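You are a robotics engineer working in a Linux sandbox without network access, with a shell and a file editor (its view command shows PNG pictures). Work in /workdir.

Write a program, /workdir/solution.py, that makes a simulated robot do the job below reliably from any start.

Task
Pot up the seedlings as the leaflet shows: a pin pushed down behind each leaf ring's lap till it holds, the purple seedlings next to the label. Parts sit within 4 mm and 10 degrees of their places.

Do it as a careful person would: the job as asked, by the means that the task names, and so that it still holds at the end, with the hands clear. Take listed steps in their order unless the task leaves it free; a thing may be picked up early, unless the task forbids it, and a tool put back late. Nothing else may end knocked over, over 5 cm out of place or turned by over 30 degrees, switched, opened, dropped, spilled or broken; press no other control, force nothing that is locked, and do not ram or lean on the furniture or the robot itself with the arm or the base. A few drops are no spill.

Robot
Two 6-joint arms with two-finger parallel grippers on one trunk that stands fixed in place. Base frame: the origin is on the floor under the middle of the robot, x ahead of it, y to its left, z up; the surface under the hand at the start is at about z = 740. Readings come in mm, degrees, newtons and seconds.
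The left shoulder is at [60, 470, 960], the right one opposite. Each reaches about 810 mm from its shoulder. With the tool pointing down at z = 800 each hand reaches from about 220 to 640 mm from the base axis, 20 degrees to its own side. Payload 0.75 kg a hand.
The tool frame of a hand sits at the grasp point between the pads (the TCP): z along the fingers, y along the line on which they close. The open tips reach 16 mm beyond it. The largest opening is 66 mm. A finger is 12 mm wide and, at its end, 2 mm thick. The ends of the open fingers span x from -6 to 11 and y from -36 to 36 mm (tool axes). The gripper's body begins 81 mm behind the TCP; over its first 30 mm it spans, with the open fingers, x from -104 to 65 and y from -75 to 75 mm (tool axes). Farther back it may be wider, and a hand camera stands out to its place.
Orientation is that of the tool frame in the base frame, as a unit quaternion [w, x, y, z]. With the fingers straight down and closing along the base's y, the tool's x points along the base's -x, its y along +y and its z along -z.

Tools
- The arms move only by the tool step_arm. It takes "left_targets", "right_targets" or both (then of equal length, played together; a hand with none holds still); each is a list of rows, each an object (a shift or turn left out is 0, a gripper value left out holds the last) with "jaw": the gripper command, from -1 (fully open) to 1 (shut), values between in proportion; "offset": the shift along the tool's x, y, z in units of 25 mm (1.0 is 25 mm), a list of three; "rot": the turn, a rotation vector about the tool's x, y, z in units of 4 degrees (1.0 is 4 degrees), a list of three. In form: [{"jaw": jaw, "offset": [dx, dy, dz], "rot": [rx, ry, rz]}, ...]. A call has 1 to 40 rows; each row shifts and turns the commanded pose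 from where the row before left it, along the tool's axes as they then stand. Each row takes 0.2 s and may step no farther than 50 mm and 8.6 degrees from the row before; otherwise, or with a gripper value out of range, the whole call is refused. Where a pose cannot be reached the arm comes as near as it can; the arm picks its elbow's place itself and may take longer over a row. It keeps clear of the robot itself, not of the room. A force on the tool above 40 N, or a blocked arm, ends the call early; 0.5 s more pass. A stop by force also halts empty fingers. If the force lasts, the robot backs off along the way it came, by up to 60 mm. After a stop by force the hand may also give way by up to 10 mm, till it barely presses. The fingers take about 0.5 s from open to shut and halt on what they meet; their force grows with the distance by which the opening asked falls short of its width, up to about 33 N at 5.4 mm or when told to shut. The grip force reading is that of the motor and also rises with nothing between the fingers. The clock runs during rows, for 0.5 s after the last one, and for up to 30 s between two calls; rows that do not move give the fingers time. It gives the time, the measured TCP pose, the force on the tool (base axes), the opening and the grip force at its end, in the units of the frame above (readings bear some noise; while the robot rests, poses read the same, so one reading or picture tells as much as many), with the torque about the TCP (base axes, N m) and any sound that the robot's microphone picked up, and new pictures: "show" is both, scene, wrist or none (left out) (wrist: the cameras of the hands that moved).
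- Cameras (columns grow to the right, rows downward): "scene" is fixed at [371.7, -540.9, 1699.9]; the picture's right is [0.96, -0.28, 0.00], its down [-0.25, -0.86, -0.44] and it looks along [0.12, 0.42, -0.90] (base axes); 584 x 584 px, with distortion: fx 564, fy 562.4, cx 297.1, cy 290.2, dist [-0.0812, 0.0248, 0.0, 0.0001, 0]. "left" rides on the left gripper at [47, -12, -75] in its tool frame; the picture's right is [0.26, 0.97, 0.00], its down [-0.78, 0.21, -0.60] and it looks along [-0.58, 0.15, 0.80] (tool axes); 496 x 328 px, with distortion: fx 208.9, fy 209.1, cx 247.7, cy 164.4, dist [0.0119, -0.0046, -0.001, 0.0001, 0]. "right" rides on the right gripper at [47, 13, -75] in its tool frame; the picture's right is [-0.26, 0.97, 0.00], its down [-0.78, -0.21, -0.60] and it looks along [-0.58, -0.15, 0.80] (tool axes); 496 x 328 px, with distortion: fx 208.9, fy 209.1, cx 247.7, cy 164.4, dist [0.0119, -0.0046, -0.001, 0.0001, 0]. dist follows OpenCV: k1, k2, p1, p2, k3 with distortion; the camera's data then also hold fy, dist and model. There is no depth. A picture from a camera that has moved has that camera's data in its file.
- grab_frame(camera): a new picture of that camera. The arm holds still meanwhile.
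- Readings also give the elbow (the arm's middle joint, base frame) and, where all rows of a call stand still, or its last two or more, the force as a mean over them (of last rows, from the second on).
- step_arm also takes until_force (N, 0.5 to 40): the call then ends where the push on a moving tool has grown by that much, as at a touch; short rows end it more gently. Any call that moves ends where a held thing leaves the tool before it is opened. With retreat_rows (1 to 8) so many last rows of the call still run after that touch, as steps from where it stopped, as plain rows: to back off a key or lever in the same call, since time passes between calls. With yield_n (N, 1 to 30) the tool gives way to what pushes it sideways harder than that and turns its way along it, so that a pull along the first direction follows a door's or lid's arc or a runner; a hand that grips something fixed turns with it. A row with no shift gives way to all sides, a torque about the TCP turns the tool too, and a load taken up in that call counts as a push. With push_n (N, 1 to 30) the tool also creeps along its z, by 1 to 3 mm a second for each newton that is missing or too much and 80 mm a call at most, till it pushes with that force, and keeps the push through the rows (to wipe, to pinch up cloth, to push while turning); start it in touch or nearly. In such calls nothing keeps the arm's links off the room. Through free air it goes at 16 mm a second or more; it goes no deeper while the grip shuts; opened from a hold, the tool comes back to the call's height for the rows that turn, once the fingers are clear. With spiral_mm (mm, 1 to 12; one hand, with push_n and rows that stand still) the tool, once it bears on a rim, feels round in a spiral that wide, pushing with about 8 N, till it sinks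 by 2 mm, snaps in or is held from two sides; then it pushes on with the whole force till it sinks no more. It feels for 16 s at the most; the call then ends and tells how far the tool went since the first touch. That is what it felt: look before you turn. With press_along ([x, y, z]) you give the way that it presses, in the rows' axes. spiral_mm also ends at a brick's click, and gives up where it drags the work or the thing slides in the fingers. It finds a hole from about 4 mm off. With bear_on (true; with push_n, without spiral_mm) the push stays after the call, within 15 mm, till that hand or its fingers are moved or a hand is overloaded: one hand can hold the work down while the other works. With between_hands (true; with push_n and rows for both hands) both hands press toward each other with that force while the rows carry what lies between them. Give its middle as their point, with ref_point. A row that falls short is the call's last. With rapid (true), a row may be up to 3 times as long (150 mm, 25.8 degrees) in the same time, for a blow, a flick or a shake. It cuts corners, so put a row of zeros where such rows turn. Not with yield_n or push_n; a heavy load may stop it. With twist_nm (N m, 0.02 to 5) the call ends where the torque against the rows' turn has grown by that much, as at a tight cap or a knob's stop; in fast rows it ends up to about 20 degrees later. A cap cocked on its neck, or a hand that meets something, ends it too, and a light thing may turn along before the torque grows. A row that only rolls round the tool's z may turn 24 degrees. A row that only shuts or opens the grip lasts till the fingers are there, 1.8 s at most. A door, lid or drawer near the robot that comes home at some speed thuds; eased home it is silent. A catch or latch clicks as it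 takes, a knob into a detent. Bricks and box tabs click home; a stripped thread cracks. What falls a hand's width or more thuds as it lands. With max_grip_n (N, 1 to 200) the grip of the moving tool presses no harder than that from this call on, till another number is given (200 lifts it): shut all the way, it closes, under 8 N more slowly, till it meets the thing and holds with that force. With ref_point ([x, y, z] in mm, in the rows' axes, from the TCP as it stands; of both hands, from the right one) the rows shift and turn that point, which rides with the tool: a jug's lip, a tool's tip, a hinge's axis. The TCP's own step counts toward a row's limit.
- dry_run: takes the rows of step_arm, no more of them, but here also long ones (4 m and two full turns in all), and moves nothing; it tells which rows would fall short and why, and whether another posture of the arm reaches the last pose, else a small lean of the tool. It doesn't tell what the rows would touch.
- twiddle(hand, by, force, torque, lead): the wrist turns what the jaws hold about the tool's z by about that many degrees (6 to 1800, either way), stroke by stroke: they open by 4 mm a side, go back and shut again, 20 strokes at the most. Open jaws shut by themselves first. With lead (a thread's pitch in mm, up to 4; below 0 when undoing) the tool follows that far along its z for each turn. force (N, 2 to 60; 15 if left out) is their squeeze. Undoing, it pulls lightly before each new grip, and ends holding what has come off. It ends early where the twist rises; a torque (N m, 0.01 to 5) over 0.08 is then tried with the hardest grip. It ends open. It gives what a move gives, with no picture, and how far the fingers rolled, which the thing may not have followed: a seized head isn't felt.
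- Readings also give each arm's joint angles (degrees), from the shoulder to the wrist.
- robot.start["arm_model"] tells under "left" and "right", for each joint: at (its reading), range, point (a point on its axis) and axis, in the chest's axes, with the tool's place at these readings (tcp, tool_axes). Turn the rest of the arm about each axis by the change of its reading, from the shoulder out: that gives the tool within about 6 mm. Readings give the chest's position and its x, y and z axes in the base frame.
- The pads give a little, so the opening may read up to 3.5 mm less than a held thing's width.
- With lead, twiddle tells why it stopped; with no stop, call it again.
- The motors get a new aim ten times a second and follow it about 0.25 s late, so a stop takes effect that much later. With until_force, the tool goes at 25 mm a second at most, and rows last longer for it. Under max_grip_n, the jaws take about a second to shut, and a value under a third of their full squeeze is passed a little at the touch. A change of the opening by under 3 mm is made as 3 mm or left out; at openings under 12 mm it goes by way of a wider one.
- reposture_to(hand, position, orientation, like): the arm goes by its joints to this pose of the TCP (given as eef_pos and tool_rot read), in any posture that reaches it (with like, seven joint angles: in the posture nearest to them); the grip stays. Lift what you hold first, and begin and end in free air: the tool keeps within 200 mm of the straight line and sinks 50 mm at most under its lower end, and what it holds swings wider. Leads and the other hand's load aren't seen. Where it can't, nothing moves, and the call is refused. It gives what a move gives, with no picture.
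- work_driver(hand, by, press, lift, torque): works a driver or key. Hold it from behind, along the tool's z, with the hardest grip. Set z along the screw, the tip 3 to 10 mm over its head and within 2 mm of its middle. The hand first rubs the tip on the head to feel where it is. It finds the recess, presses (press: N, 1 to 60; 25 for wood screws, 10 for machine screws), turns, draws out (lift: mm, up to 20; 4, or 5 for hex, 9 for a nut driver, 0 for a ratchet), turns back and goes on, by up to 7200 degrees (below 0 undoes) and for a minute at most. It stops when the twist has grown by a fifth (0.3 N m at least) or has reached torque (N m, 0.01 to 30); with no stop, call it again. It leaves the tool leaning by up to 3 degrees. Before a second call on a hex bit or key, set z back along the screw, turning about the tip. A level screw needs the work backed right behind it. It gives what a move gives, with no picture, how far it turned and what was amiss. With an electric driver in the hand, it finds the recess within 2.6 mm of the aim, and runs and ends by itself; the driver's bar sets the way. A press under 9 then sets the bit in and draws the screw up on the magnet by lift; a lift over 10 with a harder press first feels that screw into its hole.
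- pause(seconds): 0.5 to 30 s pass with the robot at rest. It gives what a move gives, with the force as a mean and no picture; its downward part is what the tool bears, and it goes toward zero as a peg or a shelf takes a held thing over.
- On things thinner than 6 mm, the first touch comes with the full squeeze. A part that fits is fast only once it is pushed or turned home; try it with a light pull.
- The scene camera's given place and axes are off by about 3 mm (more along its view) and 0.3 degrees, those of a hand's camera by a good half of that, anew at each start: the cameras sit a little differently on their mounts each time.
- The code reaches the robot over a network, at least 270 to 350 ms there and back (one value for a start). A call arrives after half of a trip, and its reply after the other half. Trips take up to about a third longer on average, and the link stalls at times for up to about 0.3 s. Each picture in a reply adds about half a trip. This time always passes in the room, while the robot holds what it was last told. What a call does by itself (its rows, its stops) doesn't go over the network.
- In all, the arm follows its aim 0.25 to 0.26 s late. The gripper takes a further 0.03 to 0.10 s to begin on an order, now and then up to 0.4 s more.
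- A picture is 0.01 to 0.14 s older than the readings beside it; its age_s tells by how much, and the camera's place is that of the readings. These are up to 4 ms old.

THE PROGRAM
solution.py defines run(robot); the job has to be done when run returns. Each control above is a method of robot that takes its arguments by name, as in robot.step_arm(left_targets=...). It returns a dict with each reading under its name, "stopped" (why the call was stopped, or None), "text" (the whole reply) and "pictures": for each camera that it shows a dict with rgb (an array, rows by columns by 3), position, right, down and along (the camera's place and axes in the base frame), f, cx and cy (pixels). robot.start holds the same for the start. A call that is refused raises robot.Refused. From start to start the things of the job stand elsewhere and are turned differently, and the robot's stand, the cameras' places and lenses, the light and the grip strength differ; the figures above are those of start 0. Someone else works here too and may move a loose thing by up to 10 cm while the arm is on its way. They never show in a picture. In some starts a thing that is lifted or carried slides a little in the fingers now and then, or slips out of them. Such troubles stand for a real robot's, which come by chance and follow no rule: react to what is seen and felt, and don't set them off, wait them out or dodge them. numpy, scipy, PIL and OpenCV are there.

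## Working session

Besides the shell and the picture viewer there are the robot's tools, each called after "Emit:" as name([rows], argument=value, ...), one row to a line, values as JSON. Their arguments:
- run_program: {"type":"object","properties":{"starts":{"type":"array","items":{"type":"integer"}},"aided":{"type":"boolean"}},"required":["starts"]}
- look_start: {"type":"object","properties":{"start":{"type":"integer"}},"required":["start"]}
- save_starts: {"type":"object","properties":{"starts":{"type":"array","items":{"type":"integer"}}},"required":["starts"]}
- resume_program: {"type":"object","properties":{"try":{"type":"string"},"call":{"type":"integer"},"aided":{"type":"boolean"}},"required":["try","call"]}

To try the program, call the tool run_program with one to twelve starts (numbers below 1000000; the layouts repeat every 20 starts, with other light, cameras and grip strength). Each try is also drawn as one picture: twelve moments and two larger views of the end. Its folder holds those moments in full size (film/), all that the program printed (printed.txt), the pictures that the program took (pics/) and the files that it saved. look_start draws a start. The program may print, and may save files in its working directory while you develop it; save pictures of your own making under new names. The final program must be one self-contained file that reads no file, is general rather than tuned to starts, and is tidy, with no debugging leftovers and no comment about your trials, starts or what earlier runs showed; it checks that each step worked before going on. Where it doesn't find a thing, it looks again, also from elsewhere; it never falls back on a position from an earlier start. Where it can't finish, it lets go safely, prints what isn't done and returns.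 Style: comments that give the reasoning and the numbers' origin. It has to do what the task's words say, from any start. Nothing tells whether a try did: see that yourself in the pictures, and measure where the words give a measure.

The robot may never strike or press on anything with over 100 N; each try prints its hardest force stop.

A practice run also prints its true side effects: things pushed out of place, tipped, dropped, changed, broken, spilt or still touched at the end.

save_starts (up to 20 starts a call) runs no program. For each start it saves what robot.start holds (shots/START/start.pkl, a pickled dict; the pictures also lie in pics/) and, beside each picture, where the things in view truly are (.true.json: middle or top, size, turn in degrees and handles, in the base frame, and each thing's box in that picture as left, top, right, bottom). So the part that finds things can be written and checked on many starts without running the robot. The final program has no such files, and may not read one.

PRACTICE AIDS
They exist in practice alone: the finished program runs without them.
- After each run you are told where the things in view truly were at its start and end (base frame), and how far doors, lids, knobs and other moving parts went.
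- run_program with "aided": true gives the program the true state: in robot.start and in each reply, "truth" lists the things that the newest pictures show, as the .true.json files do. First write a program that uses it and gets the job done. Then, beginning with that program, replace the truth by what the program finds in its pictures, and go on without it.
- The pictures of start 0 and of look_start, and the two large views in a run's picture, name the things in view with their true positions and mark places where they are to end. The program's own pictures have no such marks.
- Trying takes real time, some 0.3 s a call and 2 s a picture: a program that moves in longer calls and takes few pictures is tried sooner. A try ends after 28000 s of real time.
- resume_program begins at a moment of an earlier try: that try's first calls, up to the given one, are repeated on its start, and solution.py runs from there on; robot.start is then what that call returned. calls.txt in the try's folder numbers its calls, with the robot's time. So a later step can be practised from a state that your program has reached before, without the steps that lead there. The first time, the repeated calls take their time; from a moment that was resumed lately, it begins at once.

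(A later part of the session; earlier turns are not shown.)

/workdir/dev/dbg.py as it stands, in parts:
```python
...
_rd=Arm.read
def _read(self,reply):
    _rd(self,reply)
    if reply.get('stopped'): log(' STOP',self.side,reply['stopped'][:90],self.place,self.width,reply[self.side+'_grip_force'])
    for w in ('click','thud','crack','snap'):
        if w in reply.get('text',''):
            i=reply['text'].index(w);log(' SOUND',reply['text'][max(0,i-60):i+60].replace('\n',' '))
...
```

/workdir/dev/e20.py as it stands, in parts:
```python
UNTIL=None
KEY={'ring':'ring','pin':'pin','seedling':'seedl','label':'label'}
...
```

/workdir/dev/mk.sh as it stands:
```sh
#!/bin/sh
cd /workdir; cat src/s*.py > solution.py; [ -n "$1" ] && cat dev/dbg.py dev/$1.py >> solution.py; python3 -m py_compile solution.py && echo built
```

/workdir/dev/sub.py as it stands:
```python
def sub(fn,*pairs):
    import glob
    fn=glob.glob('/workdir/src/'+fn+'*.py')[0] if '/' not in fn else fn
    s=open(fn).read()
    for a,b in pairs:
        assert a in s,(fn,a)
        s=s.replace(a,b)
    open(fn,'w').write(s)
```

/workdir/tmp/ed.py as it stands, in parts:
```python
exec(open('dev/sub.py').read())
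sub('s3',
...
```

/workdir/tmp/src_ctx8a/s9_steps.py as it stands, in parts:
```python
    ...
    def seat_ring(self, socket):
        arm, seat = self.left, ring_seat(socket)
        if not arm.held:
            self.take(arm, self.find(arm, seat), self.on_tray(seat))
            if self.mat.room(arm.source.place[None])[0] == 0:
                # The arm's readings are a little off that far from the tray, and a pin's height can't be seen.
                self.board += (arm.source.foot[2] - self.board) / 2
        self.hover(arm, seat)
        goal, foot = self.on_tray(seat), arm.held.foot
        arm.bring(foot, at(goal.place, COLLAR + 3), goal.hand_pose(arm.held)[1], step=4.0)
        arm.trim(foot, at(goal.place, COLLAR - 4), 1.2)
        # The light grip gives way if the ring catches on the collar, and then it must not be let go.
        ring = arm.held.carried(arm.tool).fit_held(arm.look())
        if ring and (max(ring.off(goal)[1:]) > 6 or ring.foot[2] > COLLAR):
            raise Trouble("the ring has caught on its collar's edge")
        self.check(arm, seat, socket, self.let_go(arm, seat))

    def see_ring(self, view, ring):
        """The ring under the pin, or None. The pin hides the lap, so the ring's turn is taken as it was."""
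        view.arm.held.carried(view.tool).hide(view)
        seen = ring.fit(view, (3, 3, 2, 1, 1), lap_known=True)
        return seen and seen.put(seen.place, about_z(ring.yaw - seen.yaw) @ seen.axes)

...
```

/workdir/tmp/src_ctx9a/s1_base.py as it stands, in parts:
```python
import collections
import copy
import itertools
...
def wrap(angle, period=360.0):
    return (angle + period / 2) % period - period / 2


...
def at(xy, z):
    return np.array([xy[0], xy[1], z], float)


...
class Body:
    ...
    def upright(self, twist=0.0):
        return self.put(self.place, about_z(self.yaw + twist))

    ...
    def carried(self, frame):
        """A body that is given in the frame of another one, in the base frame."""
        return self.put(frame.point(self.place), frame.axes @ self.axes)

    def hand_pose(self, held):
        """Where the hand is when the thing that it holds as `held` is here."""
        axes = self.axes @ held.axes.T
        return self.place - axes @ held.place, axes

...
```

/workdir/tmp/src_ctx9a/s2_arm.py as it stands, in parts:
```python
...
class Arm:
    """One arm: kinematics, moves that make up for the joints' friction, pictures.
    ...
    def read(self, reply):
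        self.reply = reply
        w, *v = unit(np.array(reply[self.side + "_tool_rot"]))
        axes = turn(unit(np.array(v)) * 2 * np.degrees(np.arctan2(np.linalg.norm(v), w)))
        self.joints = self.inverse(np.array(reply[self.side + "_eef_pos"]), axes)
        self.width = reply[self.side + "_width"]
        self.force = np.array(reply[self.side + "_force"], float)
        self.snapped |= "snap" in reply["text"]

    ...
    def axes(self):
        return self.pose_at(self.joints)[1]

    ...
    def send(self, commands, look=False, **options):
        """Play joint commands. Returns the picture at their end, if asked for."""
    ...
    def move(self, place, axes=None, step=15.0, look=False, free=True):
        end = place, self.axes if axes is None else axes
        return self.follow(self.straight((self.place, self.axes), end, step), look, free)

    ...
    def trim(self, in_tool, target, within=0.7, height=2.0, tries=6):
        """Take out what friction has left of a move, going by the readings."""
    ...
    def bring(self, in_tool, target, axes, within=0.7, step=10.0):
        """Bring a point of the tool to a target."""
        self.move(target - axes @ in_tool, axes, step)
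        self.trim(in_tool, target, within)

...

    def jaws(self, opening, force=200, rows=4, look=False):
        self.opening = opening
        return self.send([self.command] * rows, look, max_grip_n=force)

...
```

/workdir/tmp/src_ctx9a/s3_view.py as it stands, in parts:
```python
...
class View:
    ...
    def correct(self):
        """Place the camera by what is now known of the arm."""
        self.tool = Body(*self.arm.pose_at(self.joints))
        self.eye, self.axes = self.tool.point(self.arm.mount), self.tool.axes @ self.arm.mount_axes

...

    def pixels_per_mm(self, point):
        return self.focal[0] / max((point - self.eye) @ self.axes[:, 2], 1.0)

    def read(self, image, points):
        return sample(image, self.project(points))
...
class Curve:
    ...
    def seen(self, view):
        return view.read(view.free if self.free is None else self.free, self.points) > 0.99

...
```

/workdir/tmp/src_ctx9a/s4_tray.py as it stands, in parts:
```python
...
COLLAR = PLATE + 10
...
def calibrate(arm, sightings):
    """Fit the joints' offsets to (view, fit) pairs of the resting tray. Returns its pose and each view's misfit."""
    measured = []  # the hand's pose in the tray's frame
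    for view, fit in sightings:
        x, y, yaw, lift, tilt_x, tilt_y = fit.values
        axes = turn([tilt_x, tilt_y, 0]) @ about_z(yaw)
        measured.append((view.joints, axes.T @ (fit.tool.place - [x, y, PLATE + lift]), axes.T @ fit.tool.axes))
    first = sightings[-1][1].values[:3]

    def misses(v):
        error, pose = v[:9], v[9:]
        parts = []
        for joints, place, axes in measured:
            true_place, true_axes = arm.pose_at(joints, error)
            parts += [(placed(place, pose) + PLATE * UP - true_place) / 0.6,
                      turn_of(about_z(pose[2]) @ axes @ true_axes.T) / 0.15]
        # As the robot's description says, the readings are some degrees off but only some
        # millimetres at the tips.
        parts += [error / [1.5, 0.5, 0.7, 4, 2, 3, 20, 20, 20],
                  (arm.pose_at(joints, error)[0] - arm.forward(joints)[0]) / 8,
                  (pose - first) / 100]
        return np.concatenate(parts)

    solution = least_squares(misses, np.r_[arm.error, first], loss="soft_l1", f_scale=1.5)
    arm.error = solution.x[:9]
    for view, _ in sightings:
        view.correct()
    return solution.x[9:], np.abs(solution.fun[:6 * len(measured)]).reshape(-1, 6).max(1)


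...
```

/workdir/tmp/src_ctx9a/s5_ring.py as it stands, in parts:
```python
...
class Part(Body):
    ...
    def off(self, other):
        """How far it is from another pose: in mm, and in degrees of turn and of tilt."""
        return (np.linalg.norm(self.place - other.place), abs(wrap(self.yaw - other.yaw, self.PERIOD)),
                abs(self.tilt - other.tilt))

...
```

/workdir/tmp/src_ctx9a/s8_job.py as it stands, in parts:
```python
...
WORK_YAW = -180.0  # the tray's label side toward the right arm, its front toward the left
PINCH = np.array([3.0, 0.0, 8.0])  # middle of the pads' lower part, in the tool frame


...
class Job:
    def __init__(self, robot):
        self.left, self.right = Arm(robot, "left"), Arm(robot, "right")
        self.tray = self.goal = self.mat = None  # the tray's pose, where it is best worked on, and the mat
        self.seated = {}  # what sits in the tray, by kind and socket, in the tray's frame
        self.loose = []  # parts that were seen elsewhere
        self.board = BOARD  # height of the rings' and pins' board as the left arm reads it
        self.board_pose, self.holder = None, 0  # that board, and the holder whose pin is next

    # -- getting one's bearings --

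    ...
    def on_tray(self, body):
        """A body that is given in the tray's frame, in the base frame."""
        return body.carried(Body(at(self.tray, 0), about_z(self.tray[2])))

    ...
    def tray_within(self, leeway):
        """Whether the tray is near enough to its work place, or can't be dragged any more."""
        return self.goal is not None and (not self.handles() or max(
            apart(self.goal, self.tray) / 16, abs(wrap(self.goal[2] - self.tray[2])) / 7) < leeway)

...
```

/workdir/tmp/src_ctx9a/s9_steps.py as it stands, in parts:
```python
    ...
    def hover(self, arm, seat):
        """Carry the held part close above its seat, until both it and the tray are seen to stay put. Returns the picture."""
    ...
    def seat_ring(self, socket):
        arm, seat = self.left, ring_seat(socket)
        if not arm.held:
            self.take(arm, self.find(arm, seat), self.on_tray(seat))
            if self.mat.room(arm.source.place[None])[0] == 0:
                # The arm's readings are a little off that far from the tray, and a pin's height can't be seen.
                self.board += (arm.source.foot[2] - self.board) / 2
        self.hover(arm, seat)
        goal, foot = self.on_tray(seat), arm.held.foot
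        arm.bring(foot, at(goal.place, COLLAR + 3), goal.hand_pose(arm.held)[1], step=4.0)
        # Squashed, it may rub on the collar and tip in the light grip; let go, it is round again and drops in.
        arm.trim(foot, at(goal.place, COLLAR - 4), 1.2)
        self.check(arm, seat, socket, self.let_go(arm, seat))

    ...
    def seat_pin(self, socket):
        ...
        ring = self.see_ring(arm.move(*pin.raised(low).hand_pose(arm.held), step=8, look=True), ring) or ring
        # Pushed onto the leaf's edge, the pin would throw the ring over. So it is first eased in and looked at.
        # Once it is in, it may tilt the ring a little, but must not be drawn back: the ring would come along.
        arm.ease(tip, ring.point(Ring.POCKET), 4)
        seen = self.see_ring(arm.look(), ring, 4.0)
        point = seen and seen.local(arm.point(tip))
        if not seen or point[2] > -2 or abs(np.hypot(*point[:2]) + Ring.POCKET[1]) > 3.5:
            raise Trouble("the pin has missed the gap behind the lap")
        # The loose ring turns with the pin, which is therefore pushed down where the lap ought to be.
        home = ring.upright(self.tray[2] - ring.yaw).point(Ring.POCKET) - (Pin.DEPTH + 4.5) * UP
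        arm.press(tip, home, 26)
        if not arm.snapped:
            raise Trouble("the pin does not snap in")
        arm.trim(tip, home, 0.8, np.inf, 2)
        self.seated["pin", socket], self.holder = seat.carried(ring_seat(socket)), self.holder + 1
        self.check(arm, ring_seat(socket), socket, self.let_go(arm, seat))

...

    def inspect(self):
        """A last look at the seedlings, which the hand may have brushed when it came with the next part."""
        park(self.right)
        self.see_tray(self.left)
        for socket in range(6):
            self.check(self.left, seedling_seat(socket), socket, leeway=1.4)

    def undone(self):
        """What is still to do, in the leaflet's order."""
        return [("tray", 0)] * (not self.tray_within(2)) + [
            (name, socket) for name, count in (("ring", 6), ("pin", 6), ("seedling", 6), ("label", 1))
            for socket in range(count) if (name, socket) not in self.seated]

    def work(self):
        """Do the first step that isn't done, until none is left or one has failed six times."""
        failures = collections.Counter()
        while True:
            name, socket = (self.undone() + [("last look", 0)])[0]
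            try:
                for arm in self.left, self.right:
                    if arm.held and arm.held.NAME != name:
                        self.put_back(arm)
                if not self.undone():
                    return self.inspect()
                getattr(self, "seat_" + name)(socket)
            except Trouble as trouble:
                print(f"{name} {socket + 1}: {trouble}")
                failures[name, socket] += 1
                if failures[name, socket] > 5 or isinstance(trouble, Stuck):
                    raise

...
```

```bash
cd /workdir && python3 - <<'E'
exec(open('dev/sub.py').read())
sub('s1',('import collections\n','''"""Pot up six seedlings as the leaflet shows.

The leaflet's steps are: the tray, a leaf ring in each of its six collars, a pin behind each
ring's lap, three purple seedlings in the row at the label's slot, three green ones in the
other row, and the label.

Rings and pins stand on a board to the left of the mat, seedlings and label on one to its
right. The tray is first slid to where the left hand can work upright over all its collars.
The right hand passes the seedlings on by way of the mat, and puts in the label.

The arms' readings are off by more than a pin allows. So both arms are calibrated on the
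tray, and every part is measured with the hand's camera three times: before it is gripped,
in the fingers together with its seat, and after it is let go. A step that fails is begun
anew from what is then seen.
"""
import collections
'''))
sub('s2',('        self.force = np.array(reply[self.side + "_force"], float)\n',''),
 ('''    def jaws(self, opening, force=200, rows=4, look=False):
        self.opening = opening
        return self.send([self.command] * rows, look, max_grip_n=force)''','''    def jaws(self, opening, force=200, rows=4):
        self.opening = opening
        self.send([self.command] * rows, max_grip_n=force)'''))
sub('s3',('''    def pixels_per_mm(self, point):
        return self.focal[0] / max((point - self.eye) @ self.axes[:, 2], 1.0)

''',''),('''        view.correct()
    return fit
''','''        view.correct()
'''))
sub('s8',('''PINCH = np.array([3.0, 0.0, 8.0])  # middle of the pads' lower part, in the tool frame
''',''),('''        self.board_pose, self.holder = None, 0  # that board, and the holder whose pin is next
''','''        self.board_pose, self.holder = None, 0  # that board, and the holder whose pin is next
        self.inspected = False
'''))
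sub('s9',('''        self.hover(arm, seat)
        goal, foot = self.on_tray(seat), arm.held.foot
        arm.bring(foot, at(goal.place, COLLAR + 3), goal.hand_pose(arm.held)[1], step=4.0)
        # Squashed, it may rub on the collar and tip in the light grip; let go, it is round again and drops in.
        arm.trim(foot, at(goal.place, COLLAR - 4), 1.2)
        self.check''','''        ring = arm.held.carried(arm.tool)
        if ring.off(self.on_tray(seat))[0] < 4:  # it stands in its collar, and only has to be turned
            arm.move(*ring.upright(wrap(self.tray[2] - ring.yaw)).hand_pose(arm.held), step=3.0, free=False)
        else:
            self.hover(arm, seat)
            goal, foot = self.on_tray(seat), arm.held.foot
            arm.bring(foot, at(goal.place, COLLAR + 3), goal.hand_pose(arm.held)[1], step=4.0)
            # Squashed, it may rub on the collar and tip in the light grip; let go, it is round again and drops in.
            arm.trim(foot, at(goal.place, COLLAR - 4), 1.2)
        self.check'''),
('''        # The loose ring turns with the pin, which is therefore pushed down where the lap ought to be.
        home = ring.upright(self.tray[2] - ring.yaw)''','''        # The loose ring turns with the pin, which is therefore pushed down where the lap ought to be.
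        # The push ends about 1 mm farther out than it is aimed, which is 2.5 degrees of the ring.
        home = ring.upright(self.tray[2] + 2.5 - ring.yaw)'''),
('''    def inspect(self):''','''    def inspect(self, _):'''),
('''socket, leeway=1.4)
''','''socket, leeway=1.4)
        self.inspected = True
'''),
('''        return [("tray", 0)] * (not self.tray_within(2)) + [
            (name, socket) for name, count in (("ring", 6), ("pin", 6), ("seedling", 6), ("label", 1))
            for socket in range(count) if (name, socket) not in self.seated]
''','''        parts = [(name, socket) for name, count in (("ring", 6), ("pin", 6), ("seedling", 6), ("label", 1))
                 for socket in range(count) if (name, socket) not in self.seated]
        return [("tray", 0)] * (not self.tray_within(2)) + parts + [("last look", 0)] * (not self.inspected)
'''),
('''        failures = collections.Counter()
        while True:
            name, socket = (self.undone() + [("last look", 0)])[0]
''','''        steps = {"tray": self.seat_tray, "ring": self.seat_ring, "pin": self.seat_pin, "seedling": self.seat_seedling,
                 "label": self.seat_label, "last look": self.inspect}
        failures = collections.Counter()
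        while self.undone():
            name, socket = self.undone()[0]
'''),
('''                if not self.undone():
                    return self.inspect()
                getattr(self, "seat_" + name)(socket)
''','''                steps[name](socket)
'''))
s=open('dev/dbg.py').read()
s=s.replace("    _rd(self,reply)\n","    _rd(self,reply);self.force=np.array(reply[self.side+'_force'],float)\n")
open('dev/dbg.py','w').write(s)
E
tail -c 200 src/s6_pin.py | cat -A | tail -3; for f in src/s*.py; do echo $f; tail -n 3 $f | cat -A | cut -c1-60; done
```

```text
        pin = body(fit.values)$
        pin.match = fit$
        return pin if fit.share > 0.5 and (shaft - beyond).max() > 0.4 else None$
src/s1_base.py
        return tilt_of(self.axes[:, 2])$
$
$
src/s2_arm.py
        return self.send([self.command], look=True)$
$
$
src/s3_view.py
        view.correct()$
$
$
src/s4_tray.py
        return self.grid[self.room_map >= least]$
$
$
src/s5_ring.py
                            for index in peaks(score, 9, 25)
$
$
src/s6_pin.py
        pin = body(fit.values)$
        pin.match = fit$
        return pin if fit.share > 0.5 and (shaft - beyond).m
src/s7_plant.py
        return cls.distinct(found)$
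$
$
src/s8_job.py
            self.see_tray(self.left)$
        raise Trouble("the tray does not follow the hand")$
$
src/s9_steps.py
            print(f"The {arm.side} hand is not clear: {troub
    undone = ", ".join(f"{name} {socket + 1}" for name, sock
    print(f"Not done: {undone}" if undone else "All six seed
```

```bash
cd /workdir && printf '\n\n' >> src/s6_pin.py && sed "s/^UNTIL=None/UNTIL='pin'/" dev/e20.py > dev/e21.py && cat >> dev/e21.py <<'E'
_pr2=Arm.press;_cnt=[0]
def _press2(self,in_tool,target,most):
    _cnt[0]+=1
    target[0]+={2:3.6,4:-3.6,6:3.6}.get(_cnt[0],0)
    return _pr2(self,in_tool,target,most)
Arm.press=_press2
E
dev/mk.sh e21
```

```text
built
```

Emit:
run_program(starts=[25,26,27], aided=true)

```text
start 25: the program ran to its end; ended at 1587 s after 574 calls; force stops 0; side effects: none; picture: runs/041_start25/film.png
truly, at the start (base frame, mm): black potting tray middle [521.0, 111.0, 757.0], turned -88.0 degrees; rolled leaf ring middle [385.0, 466.0, 765.0], turned -75.0 degrees; green plug seedling middle [413.0, -126.0, 789.0], turned -97.0 degrees; rolled leaf ring middle [385.0, 391.0, 765.0], turned -130.0 degrees; green plug seedling middle [518.0, -218.0, 789.0], turned -97.0 degrees; rolled leaf ring middle [469.0, 464.0, 765.0], turned -30.0 degrees; green plug seedling middle [395.0, -304.0, 789.0], turned 26.0 degrees; rolled leaf ring middle [468.0, 388.0, 765.0], turned -85.0 degrees; purple plug seedling middle [527.0, -139.0, 789.0], turned -97.0 degrees; rolled leaf ring middle [551.0, 467.0, 765.0], turned -110.0 degrees; purple plug seedling middle [404.0, -205.0, 789.0], turned -97.0 degrees; rolled leaf ring middle [551.0, 386.0, 765.0], turned -55.0 degrees; purple plug seedling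 middle [509.0, -298.0, 789.0], turned -97.0 degrees; yellow row label middle [611.0, -209.0, 789.0], turned -97.0 degrees; parts board middle [488.0, -215.0, 754.0], turned -97.0 degrees; seed cloth middle [676.0, -401.0, 764.0], its own corners [[577.0, -381.0, 754.0], [651.0, -409.0, 741.0], [769.0, -418.0, 741.0], [669.0, -360.0, 778.0]], 14% lying open
truly, at the end (base frame, mm): black potting tray middle [434.0, 112.0, 757.0], turned -179.0 degrees; rolled leaf ring middle [504.0, 161.0, 771.0], turned -178.0 degrees; green plug seedling middle [504.0, 158.0, 795.0], turned -178.0 degrees; rolled leaf ring middle [433.0, 159.0, 771.0], turned 178.0 degrees; green plug seedling middle [363.0, 157.0, 795.0], turned -177.0 degrees; rolled leaf ring middle [434.0, 90.0, 771.0], turned -179.0 degrees; green plug seedling middle [433.0, 157.0, 795.0], turned -180.0 degrees; rolled leaf ring middle [364.0, 88.0, 771.0], turned 178.0 degrees; purple plug seedling middle [435.0, 88.0, 795.0], turned -177.0 degrees; rolled leaf ring middle [363.0, 160.0, 771.0], turned 175.0 degrees; purple plug seedling middle [364.0, 86.0, 795.0], turned -180.0 degrees; rolled leaf ring middle [504.0, 91.0, 771.0], turned 179.0 degrees; purple plug seedling middle [504.0, 88.0, 795.0], turned -178.0 degrees; yellow row label middle [434.0, 39.0, 795.0], turned 0.0 degrees; palm rib pin middle [434.0, 108.0, 786.0], turned 168.0 degrees; palm rib pin middle [505.0, 110.0, 786.0], turned -156.0 degrees
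ring 6: the ring is no longer in the hand
pin 2: the pin has missed the gap behind the lap
pin 2: the ring sits 1.6 mm and 1 degrees off
pin 6: the ring sits 1.0 mm and 10 degrees off
All six seedlings are potted up, and the label is in.

start 26: the program ran to its end; ended at 1611 s after 575 calls; force stops 0; side effects: none; picture: runs/041_start26/film.png
truly, at the start (base frame, mm): black potting tray middle [520.0, 96.0, 757.0], turned -80.0 degrees; rolled leaf ring middle [431.0, 454.0, 765.0], turned -76.0 degrees; green plug seedling middle [449.0, -136.0, 789.0], turned -88.0 degrees; rolled leaf ring middle [431.0, 379.0, 765.0], turned -131.0 degrees; green plug seedling middle [567.0, -212.0, 789.0], turned -88.0 degrees; rolled leaf ring middle [516.0, 452.0, 765.0], turned -31.0 degrees; green plug seedling middle [435.0, -279.0, 789.0], turned -177.0 degrees; rolled leaf ring middle [514.0, 376.0, 765.0], turned -86.0 degrees; purple plug seedling middle [564.0, -132.0, 789.0], turned -88.0 degrees; rolled leaf ring middle [598.0, 454.0, 765.0], turned -111.0 degrees; purple plug seedling middle [452.0, -216.0, 789.0], turned -88.0 degrees; rolled leaf ring middle [597.0, 374.0, 765.0], turned -56.0 degrees; purple plug seedling middle [570.0, -292.0, 789.0], turned -88.0 degrees; yellow row label middle [657.0, -188.0, 789.0], turned -88.0 degrees; parts board middle [537.0, -213.0, 754.0], turned -88.0 degrees; parts board middle [551.0, 384.0, 786.0], turned -91.0 degrees
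truly, at the end (base frame, mm): black potting tray middle [483.0, 120.0, 757.0], turned -177.0 degrees; rolled leaf ring middle [551.0, 172.0, 771.0], turned -178.0 degrees; green plug seedling middle [550.0, 170.0, 795.0], turned -177.0 degrees; rolled leaf ring middle [481.0, 166.0, 771.0], turned -178.0 degrees; green plug seedling middle [412.0, 160.0, 795.0], turned -177.0 degrees; rolled leaf ring middle [484.0, 96.0, 771.0], turned -176.0 degrees; green plug seedling middle [482.0, 165.0, 795.0], turned -177.0 degrees; rolled leaf ring middle [414.0, 94.0, 771.0], turned -178.0 degrees; purple plug seedling middle [554.0, 99.0, 795.0], turned -177.0 degrees; rolled leaf ring middle [411.0, 163.0, 771.0], turned -176.0 degrees; purple plug seedling middle [484.0, 94.0, 795.0], turned -177.0 degrees; rolled leaf ring middle [554.0, 102.0, 771.0], turned 178.0 degrees; purple plug seedling middle [414.0, 91.0, 795.0], turned -178.0 degrees; yellow row label middle [487.0, 46.0, 795.0], turned 2.0 degrees; palm rib pin middle [483.0, 114.0, 787.0], turned 160.0 degrees; palm rib pin middle [555.0, 120.0, 786.0], turned -156.0 degrees
pin 2: the ring sits 1.3 mm and 9 degrees off
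ring 2: the ring sits 1.4 mm and 9 degrees off
pin 4: the ring sits 1.4 mm and 12 degrees off
pin 6: the ring sits 1.2 mm and 16 degrees off
ring 6: the ring is out of the left arm's reach
ring 6: the ring is out of the left arm's reach
All six seedlings are potted up, and the label is in.

start 27: the program ran to its end; ended at 529 s after 177 calls; force stops 0; side effects: none; picture: runs/041_start27/film.png
truly, at the start (base frame, mm): black potting tray middle [519.0, 131.0, 757.0], turned -92.0 degrees; rolled leaf ring middle [365.0, 513.0, 765.0], turned -73.0 degrees; green plug seedling middle [395.0, -65.0, 789.0], turned -90.0 degrees; rolled leaf ring middle [368.0, 438.0, 765.0], turned -128.0 degrees; green plug seedling middle [510.0, -145.0, 789.0], turned -90.0 degrees; rolled leaf ring middle [449.0, 515.0, 765.0], turned -28.0 degrees; green plug seedling middle [395.0, -225.0, 789.0], turned -90.0 degrees; rolled leaf ring middle [450.0, 439.0, 765.0], turned -83.0 degrees; purple plug seedling middle [524.0, -83.0, 789.0], turned -62.0 degrees; rolled leaf ring middle [530.0, 521.0, 765.0], turned -108.0 degrees; purple plug seedling middle [395.0, -145.0, 789.0], turned -90.0 degrees; rolled leaf ring middle [534.0, 441.0, 765.0], turned -53.0 degrees; purple plug seedling middle [510.0, -225.0, 789.0], turned -90.0 degrees; yellow row label middle [601.0, -125.0, 789.0], turned -90.0 degrees; palm rib pin middle [373.0, 359.0, 768.0], turned -178.0 degrees; parts board middle [480.0, -145.0, 754.0], turned -90.0 degrees
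truly, at the end (base frame, mm): black potting tray middle [459.0, 130.0, 757.0], turned -172.0 degrees; rolled leaf ring middle [365.0, 513.0, 765.0], turned -73.0 degrees; green plug seedling middle [395.0, -65.0, 789.0], turned -90.0 degrees; rolled leaf ring middle [368.0, 438.0, 765.0], turned -128.0 degrees; green plug seedling middle [510.0, -145.0, 789.0], turned -90.0 degrees; rolled leaf ring middle [462.0, 108.0, 771.0], turned -175.0 degrees; green plug seedling middle [395.0, -225.0, 789.0], turned -90.0 degrees; rolled leaf ring middle [394.0, 99.0, 771.0], turned -173.0 degrees; purple plug seedling middle [524.0, -83.0, 789.0], turned -62.0 degrees; rolled leaf ring middle [435.0, 8.0, 757.0], turned -138.0 degrees; purple plug seedling middle [395.0, -145.0, 789.0], turned -90.0 degrees; rolled leaf ring middle [533.0, 122.0, 772.0], turned -175.0 degrees; purple plug seedling middle [510.0, -225.0, 789.0], turned -90.0 degrees; yellow row label middle [601.0, -125.0, 789.0], turned -90.0 degrees; parts board middle [487.0, 448.0, 786.0], turned -88.0 degrees; parts board middle [480.0, -145.0, 754.0], turned -90.0 degrees
ring 3: the ring sits 4.2 mm and 2 degrees off
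ring 3: the ring is no longer in the hand
ring 3: the ring sits 4.3 mm and 1 degrees off
ring 3: the ring sits 4.2 mm and 1 degrees off
ring 3: the ring sits 4.3 mm and 1 degrees off
ring 3: the ring can't be taken to its place as it is held
Giving up: the ring can't be taken to its place as it is held
Not done: tray 1, ring 3, ring 4, ring 5, ring 6, pin 1, pin 2, pin 3, pin 4, pin 5, pin 6, seedling 1, seedling 2, seedling 3, seedling 4, seedling 5, seedling 6, label 1, last look 1
```

```bash
cd /workdir && sed 's/array//g; s/np\.//g' runs/041_start27/dbg.txt | grep -v "^ trim" | cut -c1-190 | sed -n 18,170p
```

```text
  view 16 _follow/look_at/get_bearings/seat_tray t=87
  view 17 _follow/look_at/get_bearings/seat_tray t=90
  view 18 _follow/drag_tray/seat_tray t=100
track_tray (0.8, ([519. , 128.8, -93.2]))
  view 19 _follow/look_at/see_tray/seat_tray t=124
track_tray (27.4, ([ 464.3,  157.6, -172.6]))
  view 20 _follow/drag_tray/seat_tray t=129
track_tray (0.4, ([ 464.3,  157.8, -172.7]))
  view 21 _follow/look_at/see_tray/seat_tray t=146
track_tray (17.5, ([ 431.4,  147.3, -177.8]))
CHECKPOINT tray t=146.3
## ring 0 t=146
  view 22 _follow/look_at/find t=151
find ('ring', None, (([455.4, 439.4, 784.9]), -83.7, 0.5), 4)
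  view 23 _follow/take/seat_ring t=156
 STOP left stopped in row 4 (left hand): the held thing left the tool; the commanded pose is now the  [457.91 439.63 783.75] 35.0 1.7
take ('ring', 'at', (([455.8, 438.6, 783.6]), -83.3, 0.0), 'true', ([451.0, 438.0, 766.0], -82.0, 0), 'lean 0', 'w', 34.8)
  view 24 _follow/carry/hover t=173
carry (([3. , 0.1, 0.2]), ([ 0.2,  0.1, -0.8]), 'sh 0.97', 'w', 34.8)
track_tray (1.6, ([ 432.4,  146.4, -177.9]))
  view 25 _follow/carry/hover t=176
carry (([3.1, 0.1, 0.1]), ([ 0.2,  0.2, -0.1]), 'sh 0.99', 'w', 34.8)
track_tray (0.7, ([ 432.5,  146.8, -177.8]))
  view 26 _follow/let_go/seat_ring t=186
check ('ring', 0, (([ 69.6,  26. , 788.6]), -1.4, 0.8), 'true', ([364.0, 121.0, 771.0], -179.0, 0), 'tray', [([431.0, 148.0, 757.0], -177.0)])
## ring 1 t=186
find ('ring', None, (([452.6, 516.5, 787.2]), -28.9, 0.5), 3)
  view 27 _follow/take/seat_ring t=194
 STOP left stopped in row 6 (left hand): the held thing left the tool; the commanded pose is now the  [454.95 520.52 784.03] 34.8 0.8
take ('ring', 'at', (([453.8, 516.4, 784. ]), -28.4, 0.0), 'true', ([449.0, 515.0, 765.0], -27.0, 0), 'lean 0', 'w', 34.8)
  view 28 _follow/carry/hover t=214
carry (([4. , 0.1, 0.2]), ([ 0.1,  0.1, -1.5]), 'sh 0.97', 'w', 34.8)
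track_tray (0.6, ([ 432.7,  146.9, -177.6]))
  view 29 _follow/carry/hover t=216
carry (([4. , 0.1, 0.3]), ([ 0.3,  0.2, -0.1]), 'sh 0.99', 'w', 34.8)
track_tray (0.7, ([ 432.6,  147.4, -177.7]))
  view 30 _follow/let_go/seat_ring t=229
check ('ring', 1, (([ -0.6,  25.6, 788.6]), 0.0, 0.6), 'true', ([433.0, 126.0, 771.0], -177.0, 0), 'tray', [([431.0, 148.0, 757.0], -177.0)])
## ring 2 t=229
find ('ring', None, (([537. , 441.8, 786.1]), -52.6, 0.9), 2)
  view 31 _follow/take/seat_ring t=237
 STOP left stopped in row 4 (left hand): the held thing left the tool; the commanded pose is now the  [539.58 443.72 782.64] 34.8 1.7
take ('ring', 'at', (([539.2, 440.5, 783.7]), -53.4, 0.0), 'true', ([534.0, 441.0, 765.0], -52.0, 0), 'lean 0', 'w', 34.8)
  view 32 _follow/carry/hover t=256
carry (([ 2.6,  0.2, -1.2]), ([ 0.2,  0.4, -1.3]), 'sh 0.92', 'w', 34.8)
track_tray (0.7, ([ 432.1,  147.7, -177.8]))
  view 33 _follow/carry/hover t=258
carry (([ 2.6,  0.2, -1.1]), ([-0.2,  0.2,  0.1]), 'sh 0.88', 'w', 34.8)
track_tray (1.0, ([ 432.3,  148. , -178.1]))
  view 34 _follow/let_go/seat_ring t=278
  view 35 _follow/look_at/check t=281
track_tray (0.4, ([ 432.3,  148. , -177.9]))
  view 36 _follow/look_at/check t=286
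track_tray (1.2, ([ 431.5,  147.6, -177.8]))
check TROUBLE the ring sits 4.2 mm and 2 degrees off
FAILED ring 2 the ring sits 4.2 mm and 2 degrees off
## ring 2 t=286
  view 37 _follow/look_at/find t=289
find ('ring', None, (([505.3, 128.8, 789.2]), -179.7, 0.3), 2)
  view 38 _follow/take/seat_ring t=293
take ('ring', 'at', (([505.5, 128.7, 788.8]), -179.4, 0.0), 'true', ([508.0, 133.0, 771.0], -178.0, 1), 'lean 0', 'w', 37.6)
 STOP left stopped in row 7 (left hand): the held thing left the tool; the commanded pose is now the  [506.95 123.99 829.23] 33.2 0.0
  view 39 _follow/carry/hover t=305
carry (([11.3,  1.2,  8.1]), ([19.2, -6.9,  0.1]), 'sh 0.70', 'w', 33.2)
track_tray (None, ([ 431.5,  147.6, -177.8]))
  view 40 _follow/look_at/see_tray/hover t=313
track_tray (16.6, ([ 444.1,  144.6, -176.1]))
  view 41 _follow/carry/hover t=317
  view 42 _follow/carry/hover t=320
  view 43 _follow/carry/hover t=322
carry TROUBLE the ring is no longer in the hand
FAILED ring 2 the ring is no longer in the hand
## ring 2 t=322
find ('ring', None, (([534.5, 518.3, 787.8]), -0.0, 0.9), 1)
  view 44 _follow/take/seat_ring t=329
  view 45 _follow/take/seat_ring t=336
 STOP left stopped in row 5 (left hand): the held thing left the tool; the commanded pose is now the  [539.26 516.95 784.45] 35.2 1.9
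take ('ring', 'at', (([536.7, 519.5, 784.2]), -108.7, 0.0), 'true', ([530.0, 521.0, 765.0], -108.0, 0), 'lean 0', 'w', 35.2)
  view 46 _follow/carry/hover t=355
carry (([3.1, 0.2, 1.4]), ([ 0.5, -0.8,  0.1]), 'sh 0.89', 'w', 35.2)
track_tray (1.0, ([ 443.2,  144.5, -176. ]))
  view 47 _follow/carry/hover t=357
carry (([11.3,  0.4, 15.1]), ([ 5.3, -4.9,  1.5]), 'sh 0.92', 'w', 35.2)
track_tray (0.4, ([ 443.3,  144.4, -175.9]))
  view 48 _follow/let_go/seat_ring t=373
  view 49 _follow/look_at/check t=377
track_tray (1.3, ([ 443.2,  145.2, -176.1]))
  view 50 _follow/look_at/check t=382
track_tray (0.5, ([ 443. ,  145. , -176.1]))
check TROUBLE the ring sits 4.3 mm and 1 degrees off
FAILED ring 2 the ring sits 4.3 mm and 1 degrees off
## ring 2 t=382
  view 51 _follow/look_at/find t=385
find ('ring', None, (([517.3, 128.4, 789. ]), -177.8, 0.4), 1)
  view 52 _follow/take/seat_ring t=389
take ('ring', 'at', (([517.3, 128.1, 788.8]), -177.3, 0.0), 'true', ([517.0, 132.0, 771.0], -177.0, 1), 'lean 0', 'w', 37.8)
 STOP left stopped in row 9 (left hand): the held thing left the tool; the commanded pose is now the  [514.25 122.82 821.2 ] 34.5 0.2
  view 53 _follow/carry/hover t=401
carry (([-0.6,  8.4, 32.5]), ([ 0.6, -0.3, -1.1]), 'sh 0.88', 'w', 34.5)
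track_tray (9.6, ([ 448.7,  141. , -175.1]))
  view 54 _follow/carry/hover t=406
carry (([ 1.8, 13.7, 65.3]), ([ 1.1, -0.1, -0.4]), 'sh 0.91', 'w', 34.5)
track_tray (0.9, ([ 448.1,  141.3, -175. ]))
  view 55 _follow/carry/hover t=409
carry (([ 4.1, 16.8, 76.2]), ([ 1., -0.,  0.]), 'sh 0.93', 'w', 34.5)
track_tray (0.6, ([ 448.2,  140.9, -174.9]))
  view 56 _follow/let_go/seat_ring t=420
  view 57 _follow/look_at/check t=423
track_tray (1.0, ([ 448.5,  141.2, -175.2]))
  view 58 _follow/look_at/check t=427
track_tray (0.8, ([ 448.3,  140.9, -175. ]))
check TROUBLE the ring sits 4.2 mm and 1 degrees off
FAILED ring 2 the ring sits 4.2 mm and 1 degrees off
## ring 2 t=427
  view 59 _follow/look_at/find t=431
find ('ring', None, (([522.6, 125.6, 789. ]), -176.5, 0.7), 1)
  view 60 _follow/take/seat_ring t=434
take ('ring', 'at', (([522.9, 125.5, 788.9]), -176.6, 0.0), 'true', ([523.0, 130.0, 771.0], -176.0, 1), 'lean 2', 'w', 37.4)
 STOP left stopped in row 10 (left hand): the held thing left the tool; the commanded pose is now the [525.5  119.69 824.58] 33.2 0.0
  view 61 _follow/carry/hover t=447
carry (([ 4.5,  3.1, 23.5]), ([11.7,  3.8, -2.3]), 'sh 1.00', 'w', 33.2)
track_tray (11.0, ([ 453.4,  136. , -173.5]))
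  view 62 _follow/carry/hover t=453
carry (([17.7,  7.6, 42.3]), ([10.8,  4. , -0.5]), 'sh 1.00', 'w', 33.2)
track_tray (0.4, ([ 453.2,  136.2, -173.5]))
  view 63 _follow/carry/hover t=456
carry (([24.4, 12.4, 53.2]), ([0.7, 0.5, 0.1]), 'sh 0.95', 'w', 33.2)
track_tray (0.8, ([ 453.9,  136. , -173.6]))
  view 64 _follow/let_go/seat_ring t=468
  view 65 _follow/look_at/check t=472
track_tray (0.8, ([ 453.2,  135.9, -173.5]))
  view 66 _follow/look_at/check t=476
track_tray (0.5, ([ 453.4,  135.7, -173.4]))
check TROUBLE the ring sits 4.3 mm and 1 degrees off
FAILED ring 2 the ring sits 4.3 mm and 1 degrees off
## ring 2 t=476
  view 67 _follow/look_at/find t=480
find ('ring', None, (([527.9, 123. , 789.3]), -174.8, 0.4), 1)
  view 68 _follow/take/seat_ring t=483
take ('ring', 'at', (([528.5, 122.7, 788.7]), -174.9, 0.0), 'true', ([528.0, 127.0, 771.0], -175.0, 1), 'lean 4', 'w', 37.4)
  view 69 _follow/carry/hover t=494
carry (([ 4.7, -0.4,  7.1]), ([ 0.9, -9.1, -0.6]), 'sh 0.90', 'w', 38.5)
track_tray (None, ([ 453.4,  135.7, -173.4]))
 STOP left stopped in row 1 (left hand): the held thing left the tool; the commanded pose is now the  [528.11 117.13 831.88] 33.2 0.0
  view 70 _follow/look_at/see_tray/hover t=501
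track_tray (8.3, ([ 458.6,  130.6, -173. ]))
  view 71 _follow/let_go/put_back/carry t=520
carry TROUBLE the ring can't be taken to its place as it is held
FAILED ring 2 the ring can't be taken to its place as it is held
```

View /workdir/runs/041_start27/film.png

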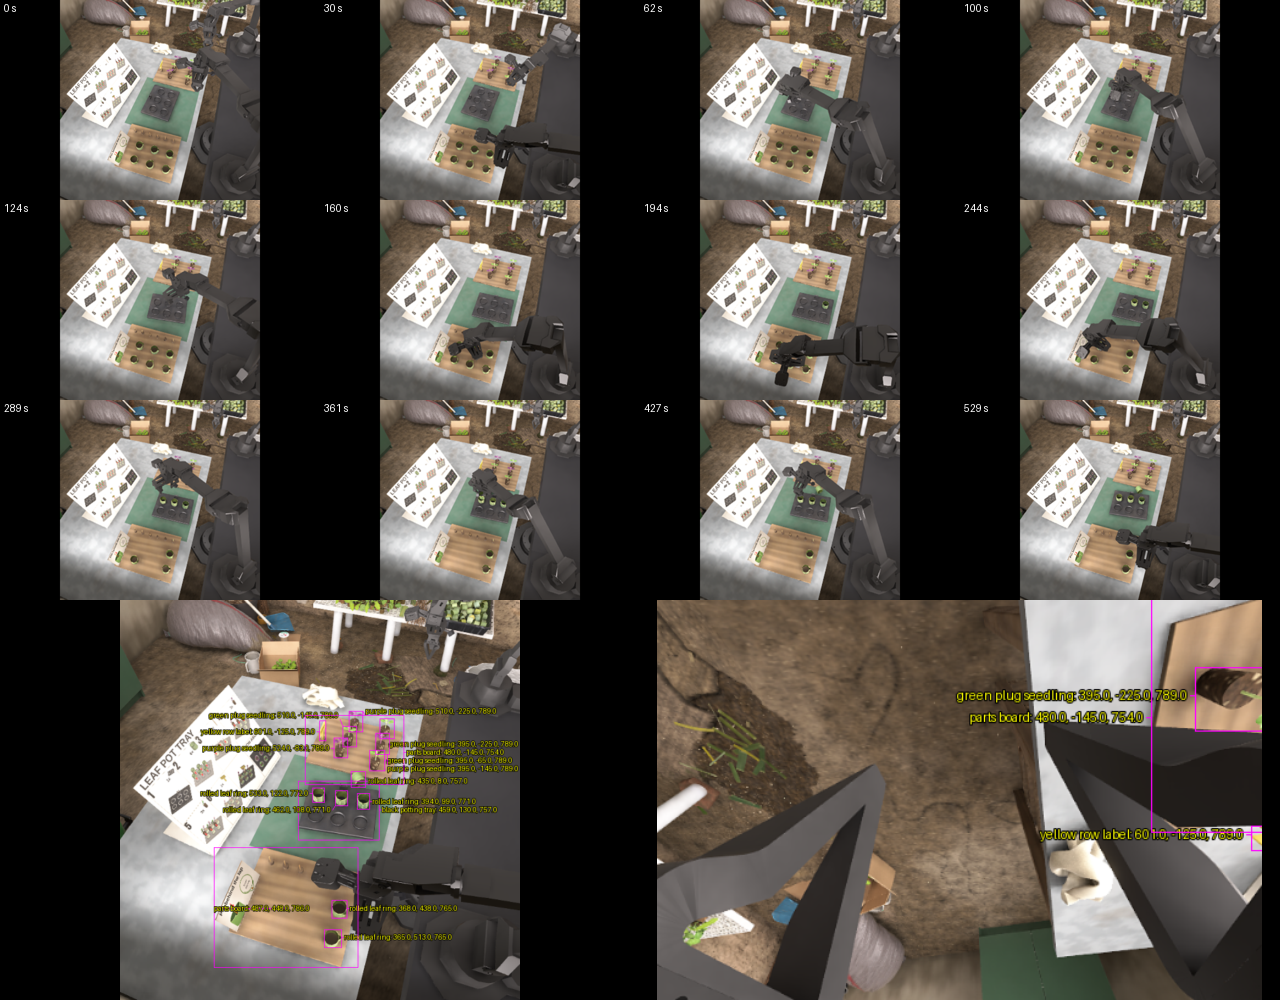

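```bash
cd /workdir && sed 's/array//g; s/np\.//g' runs/041_start27/dbg.txt | grep -A5 "view 33 \|view 47 \|view 25 \|view 29 " | cut -c1-190; awk -F'[= ]' '$2>=255 && $2<=279' runs/041_start27/moves.txt | cut -c1-200; ls runs/041_start27/pics | head -3; cat dev/off.py
```

```text
  view 25 _follow/carry/hover t=176
carry (([3.1, 0.1, 0.1]), ([ 0.2,  0.2, -0.1]), 'sh 0.99', 'w', 34.8)
track_tray (0.7, ([ 432.5,  146.8, -177.8]))
 trim [-1.16  1.16  0.32] -> [-0.3   0.07  0.6 ] 1.6s
 trim [-0.3   0.07 -6.4 ] -> [ 0.32 -0.22 -0.21] 2.1s
  view 26 _follow/let_go/seat_ring t=186
--
  view 29 _follow/carry/hover t=216
carry (([4. , 0.1, 0.3]), ([ 0.3,  0.2, -0.1]), 'sh 0.99', 'w', 34.8)
track_tray (0.7, ([ 432.6,  147.4, -177.7]))
 trim [-1.73  0.13  0.1 ] -> [ 0.15  0.21 -0.17] 3.2s
 trim [ 0.15  0.21 -7.17] -> [-0.28 -0.13  1.94] 3.7s
  view 30 _follow/let_go/seat_ring t=229
--
  view 33 _follow/carry/hover t=258
carry (([ 2.6,  0.2, -1.1]), ([-0.2,  0.2,  0.1]), 'sh 0.88', 'w', 34.8)
track_tray (1.0, ([ 432.3,  148. , -178.1]))
 trim [-1.52 -0.2  -0.68] -> [ 0.78 -0.61  0.39] 9.7s
 trim [ 0.78 -0.61 -6.61] -> [-0.34  0.49 -1.81] 3.7s
  view 34 _follow/let_go/seat_ring t=278
--
  view 47 _follow/carry/hover t=357
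carry (([11.3,  0.4, 15.1]), ([ 5.3, -4.9,  1.5]), 'sh 0.92', 'w', 35.2)
track_tray (0.4, ([ 443.3,  144.4, -175.9]))
 trim [ 0.3  -0.85  2.17] -> [ 0.39 -0.16  0.69] 6.6s
 trim [ 0.39 -0.16 -6.31] -> [-0.37  0.49 -0.6 ] 2.0s
  view 48 _follow/let_go/seat_ring t=373
t=256 l want [-34.77  19.58 -33.19  -0.03  13.51  89.74] short [ 0.06 -0.25 -0.16 -0.17  0.14  0.17] mid [ 0.03 -1.27 -0.71 -0.15  0.05  0.05]
t=258 l want [-0.05  0.99  1.82  0.07 -3.23  1.3 ] short [-0.07 -0.34  0.59  0.07 -0.28 -0.14] mid [ 0.   -1.42 -0.45 -0.11 -0.08 -0.01]
t=261 l want [-0.12  0.06  0.79  0.25 -0.88 -0.02] short [-0.14 -0.05  0.24  0.07 -0.03 -0.05] mid [-0.05 -1.44 -0.37 -0.09 -0.08 -0.01]
t=262 l want [ 0.    0.    0.   -0.28  0.26  0.  ] short [ 0.02  0.15 -0.2   0.   -0.33  0.18] mid [-0.05 -1.44 -0.42 -0.09 -0.18 -0.01]
t=264 l want [ 0.    0.    0.    0.06 -0.49  0.  ] short [ 0.02  0.04  0.05 -0.08  0.45 -0.08] mid [-0.05 -1.44 -0.42 -0.11 -0.06 -0.01]
t=266 l want [ 0.    0.    0.   -0.04  0.56  0.  ] short [-0.01 -0.03 -0.35  0.04  0.14 -0.03] mid [-0.05 -1.44 -0.52 -0.11 -0.03 -0.01]
t=267 l want [ 0.    0.    0.    0.01 -0.38  0.  ] short [-0.01 -0.05  0.   -0.01  0.25  0.01] mid [-0.05 -1.44 -0.52 -0.11  0.02 -0.01]
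t=269 l want [ 0.    0.    0.   -0.03  0.21  0.  ] short [ 0.02  0.02  0.05 -0.03 -0.33  0.  ] mid [-0.05 -1.44 -0.52 -0.11 -0.05 -0.01]
t=270 l want [ 0.    0.    0.    0.   -0.24  0.  ] short [ 0.    0.    0.    0.   -0.24  0.  ] mid [-0.05 -1.44 -0.52 -0.11 -0.1  -0.01]
t=272 l want [ 0.    0.82 -0.3   0.   -0.52 -0.  ] short [-0.01  0.23  0.02  0.03 -0.37 -0.01] mid [-0.05 -1.35 -0.51 -0.11 -0.17 -0.01]
t=274 l want [ 0.    0.25  0.    0.   -0.34  0.  ] short [ 0.    0.29 -0.2   0.03  0.18  0.01] mid [-0.05 -1.26 -0.57 -0.11 -0.14 -0.01]
t=278 l want [ 0.   -3.62 -2.84 -0.01  6.46  0.02] short [0.03 0.05 0.08 0.1  0.23 0.02] mid [-0.05 -1.25 -0.54 -0.11 -0.08 -0.01]
000_left.json
000_left.png
000_right.json
"""offline helpers: load the source parts and saved views"""
import glob,pickle,json,sys,numpy as np,cv2
open('/workdir/tmp/all.py','w').write(''.join(open(f).read() for f in sorted(glob.glob('/workdir/src/s*.py'))))
exec(compile(open('/workdir/tmp/all.py').read(),'/workdir/tmp/all.py','exec'))
class FakeRobot:
    def __init__(s,start): s.start=pickle.load(open(f'/workdir/shots/{start%20}/start.pkl','rb')) if isinstance(start,int) else start
def truth(start):
    out={}
    for c in('scene','left','right'):
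        for t in json.load(open(f'/workdir/shots/{start%20}/pics/000_{c}.true.json'))['things']: out[(t['name'],tuple(t['centre']))]=t
    return list(out.values())
def pic(fn):
    c=json.load(open(fn+'.json'));c['rgb']=cv2.imread(fn+'.png')[...,::-1].copy();c['position']=np.array(c['position']);return c
def load(arm,fn,width=66): return View(arm,{'pictures':{arm.side:pic(fn)},arm.side+'_width':width})
def draw(view,fit=None,pts=(),sc=2,crop=None,gain=1,text=None,mask=False):
    im=np.clip(view.rgb[...,::-1]*gain,0,255).astype(np.uint8)
    if mask: im[view.free<.5,0]=160
    im=cv2.resize(im,None,fx=sc,fy=sc,interpolation=cv2.INTER_CUBIC)
    def dot(u,col):
        if np.abs(u).max()<3000: cv2.circle(im,(int(round(((u[0]+.5)*sc-.5)*16)),int(round(((u[1]+.5)*sc-.5)*16))),17,col,-1,cv2.LINE_AA,4)
    for f in (fit if isinstance(fit,list) else [fit] if fit else []):
        for u,h,s in zip(view.project(np.concatenate([c.points for c in f.curves])),f.hit,f.seen):
            if s: dot(u,(255,255,0) if h else (0,0,255))
    for P in pts:
        for u in view.project(np.atleast_2d(P)): dot(u,(255,0,255))
    if crop: im=im[int(crop[1]*sc):int(crop[3]*sc),int(crop[0]*sc):int(crop[2]*sc)].copy()
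    if text is not None: cv2.putText(im,str(text),(3,14),0,.5,(0,255,255))
    return im
def sheet(ims,cols,fn='/workdir/tmp/a.png'):
    h=max(i.shape[0] for i in ims);w=max(i.shape[1] for i in ims)
    ims=[cv2.copyMakeBorder(i,0,h-i.shape[0],0,w-i.shape[1],0) for i in ims]
    while len(ims)%cols: ims.append(np.zeros_like(ims[0]))
    cv2.imwrite(fn,np.vstack([np.hstack(ims[i:i+cols]) for i in range(0,len(ims),cols)]))
np.set_printoptions(precision=2,suppress=True,linewidth=170)
def view_of(arm,reply): arm.read(reply);return View(arm)
def views_of(run,side,tag=None):
    d=pickle.load(open(f'/workdir/runs/{run}/log.pkl','rb'));arm=Arm(FakeRobot(d['start']),side)
    L=[l for l in d['log'] if l['side']==side];V=[view_of(arm,l['reply']) for l in L]
    for v,l in zip(V,L): v.log=l
    calibrate_mount(arm,V)
    return arm,[v for v in V if tag in(None,v.log['tag'])]

def calibrated(st,side):
    t=[t for t in truth(st) if 'tray' in t['name']][0];pose=np.array([*t['centre'][:2],t['yaw']])
    arm,V=views_of(f'010_start{st}',side);S=[(v,fit_tray(v,pose,True)) for v in V if v.log['tag']=='tray']
    p,_=calibrate(arm,[s for s in S if s[1]][:7]);arm.error[6:8]+=pose[:2]-p[:2];[v.correct() for v in V];return arm,V

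class Run:
    """views of a run with the calibration they had then"""
    def __init__(s,name):
        d=pickle.load(open(glob.glob(f'/workdir/runs/{name}*/log.pkl')[0],'rb'));s.log=d['log'];s.start=d['start'];s.robot=FakeRobot(d['start'])
    def __getitem__(s,n):
        l=s.log[n];arm=Arm(s.robot,l['side']);arm.error=l['error'];arm.mount=l['mount'];v=view_of(arm,l['reply']);v.log=l;v.n=n;return v
    def tagged(s,tag): return [s[n] for n,l in enumerate(s.log) if tag in l['tag']]
def tr(v,key): return [t for t in v.log['reply'].get('truth',[]) if key in t['name']]
def bundle(views,model,shared,spread,poses,reaches=(5,3,2,2)):
    """shared shape values + 6 free values per view; model(view_index, pose, shared)"""
    x=np.array(shared,float);P=np.array(poses,float);ns=len(x);spread=np.array(spread,float);x0=x.copy();k=P.shape[1]
    for reach in reaches:
        rows=[];b=[]
        for i,v in enumerate(views):
            pr=lambda y:v.project(np.concatenate([c.points for c in model(i,y[ns:],y[:ns])]));y=np.r_[x,P[i]]
            f,nn,seen,m=(np.concatenate(p) for p in zip(*(c.search(v,reach) for c in model(i,P[i],x))))
            h=pr(y);J=np.array([((pr(y+d)-h)*nn).sum(1)/.02 for d in np.eye(len(y))*.02]).T[m]
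            A=np.zeros((len(J),ns+k*len(views)));A[:,:ns]=J[:,:ns];A[:,ns+k*i:ns+k*i+k]=J[:,ns:];rows.append(A);b.append(((f-h)*nn).sum(1)[m])
        A=np.vstack(rows);b=np.concatenate(b);ch=np.zeros(A.shape[1]);sc=max(.35,reach/4);pri=np.r_[spread,np.full(P.size,30.)]
        for _ in range(8):
            w=1/(1+((b-A@ch)/sc)**2)/(2*sc)**2;N=A.T@(A*w[:,None])+np.diag(pri**-2.);ch=np.linalg.solve(N,A.T@(w*b)+np.r_[(x0-x)/spread**2,np.zeros(P.size)])
        x=x+ch[:ns];P=P+ch[ns:].reshape(P.shape)
    return x,P,np.sqrt(np.diag(np.linalg.inv(N)))[:ns],np.median(np.abs(b-A@ch))
def multi(views,model,guess,spread,reaches=(6,4,2.5,2,2)):
    x=np.array(guess,float);spread=np.array(spread,float)
    for reach in reaches:
        A=[];b=[]
        for v in views:
            pr=lambda y:v.project(np.concatenate([c.points for c in model(v,y)]))
            f,nn,seen,m=(np.concatenate(p) for p in zip(*(c.search(v,reach) for c in model(v,x))))
            h=pr(x);A.append(np.array([((pr(x+d)-h)*nn).sum(1)/.02 for d in np.eye(len(x))*.02]).T[m]);b.append(((f-h)*nn).sum(1)[m])
        A=np.vstack(A);b=np.concatenate(b);ch=np.zeros(len(x));sc=max(.4,reach/4)
        for _ in range(8):
            w=1/(1+((b-A@ch)/sc)**2)/(2*sc)**2;N=A.T@(A*w[:,None])+np.diag(spread**-2.);ch=np.linalg.solve(N,A.T@(w*b)+(guess-x)/spread**2)
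        x=x+ch
    return x,np.sqrt(np.diag(np.linalg.inv(N))),np.median(np.abs(b-A@ch)),len(b)
```

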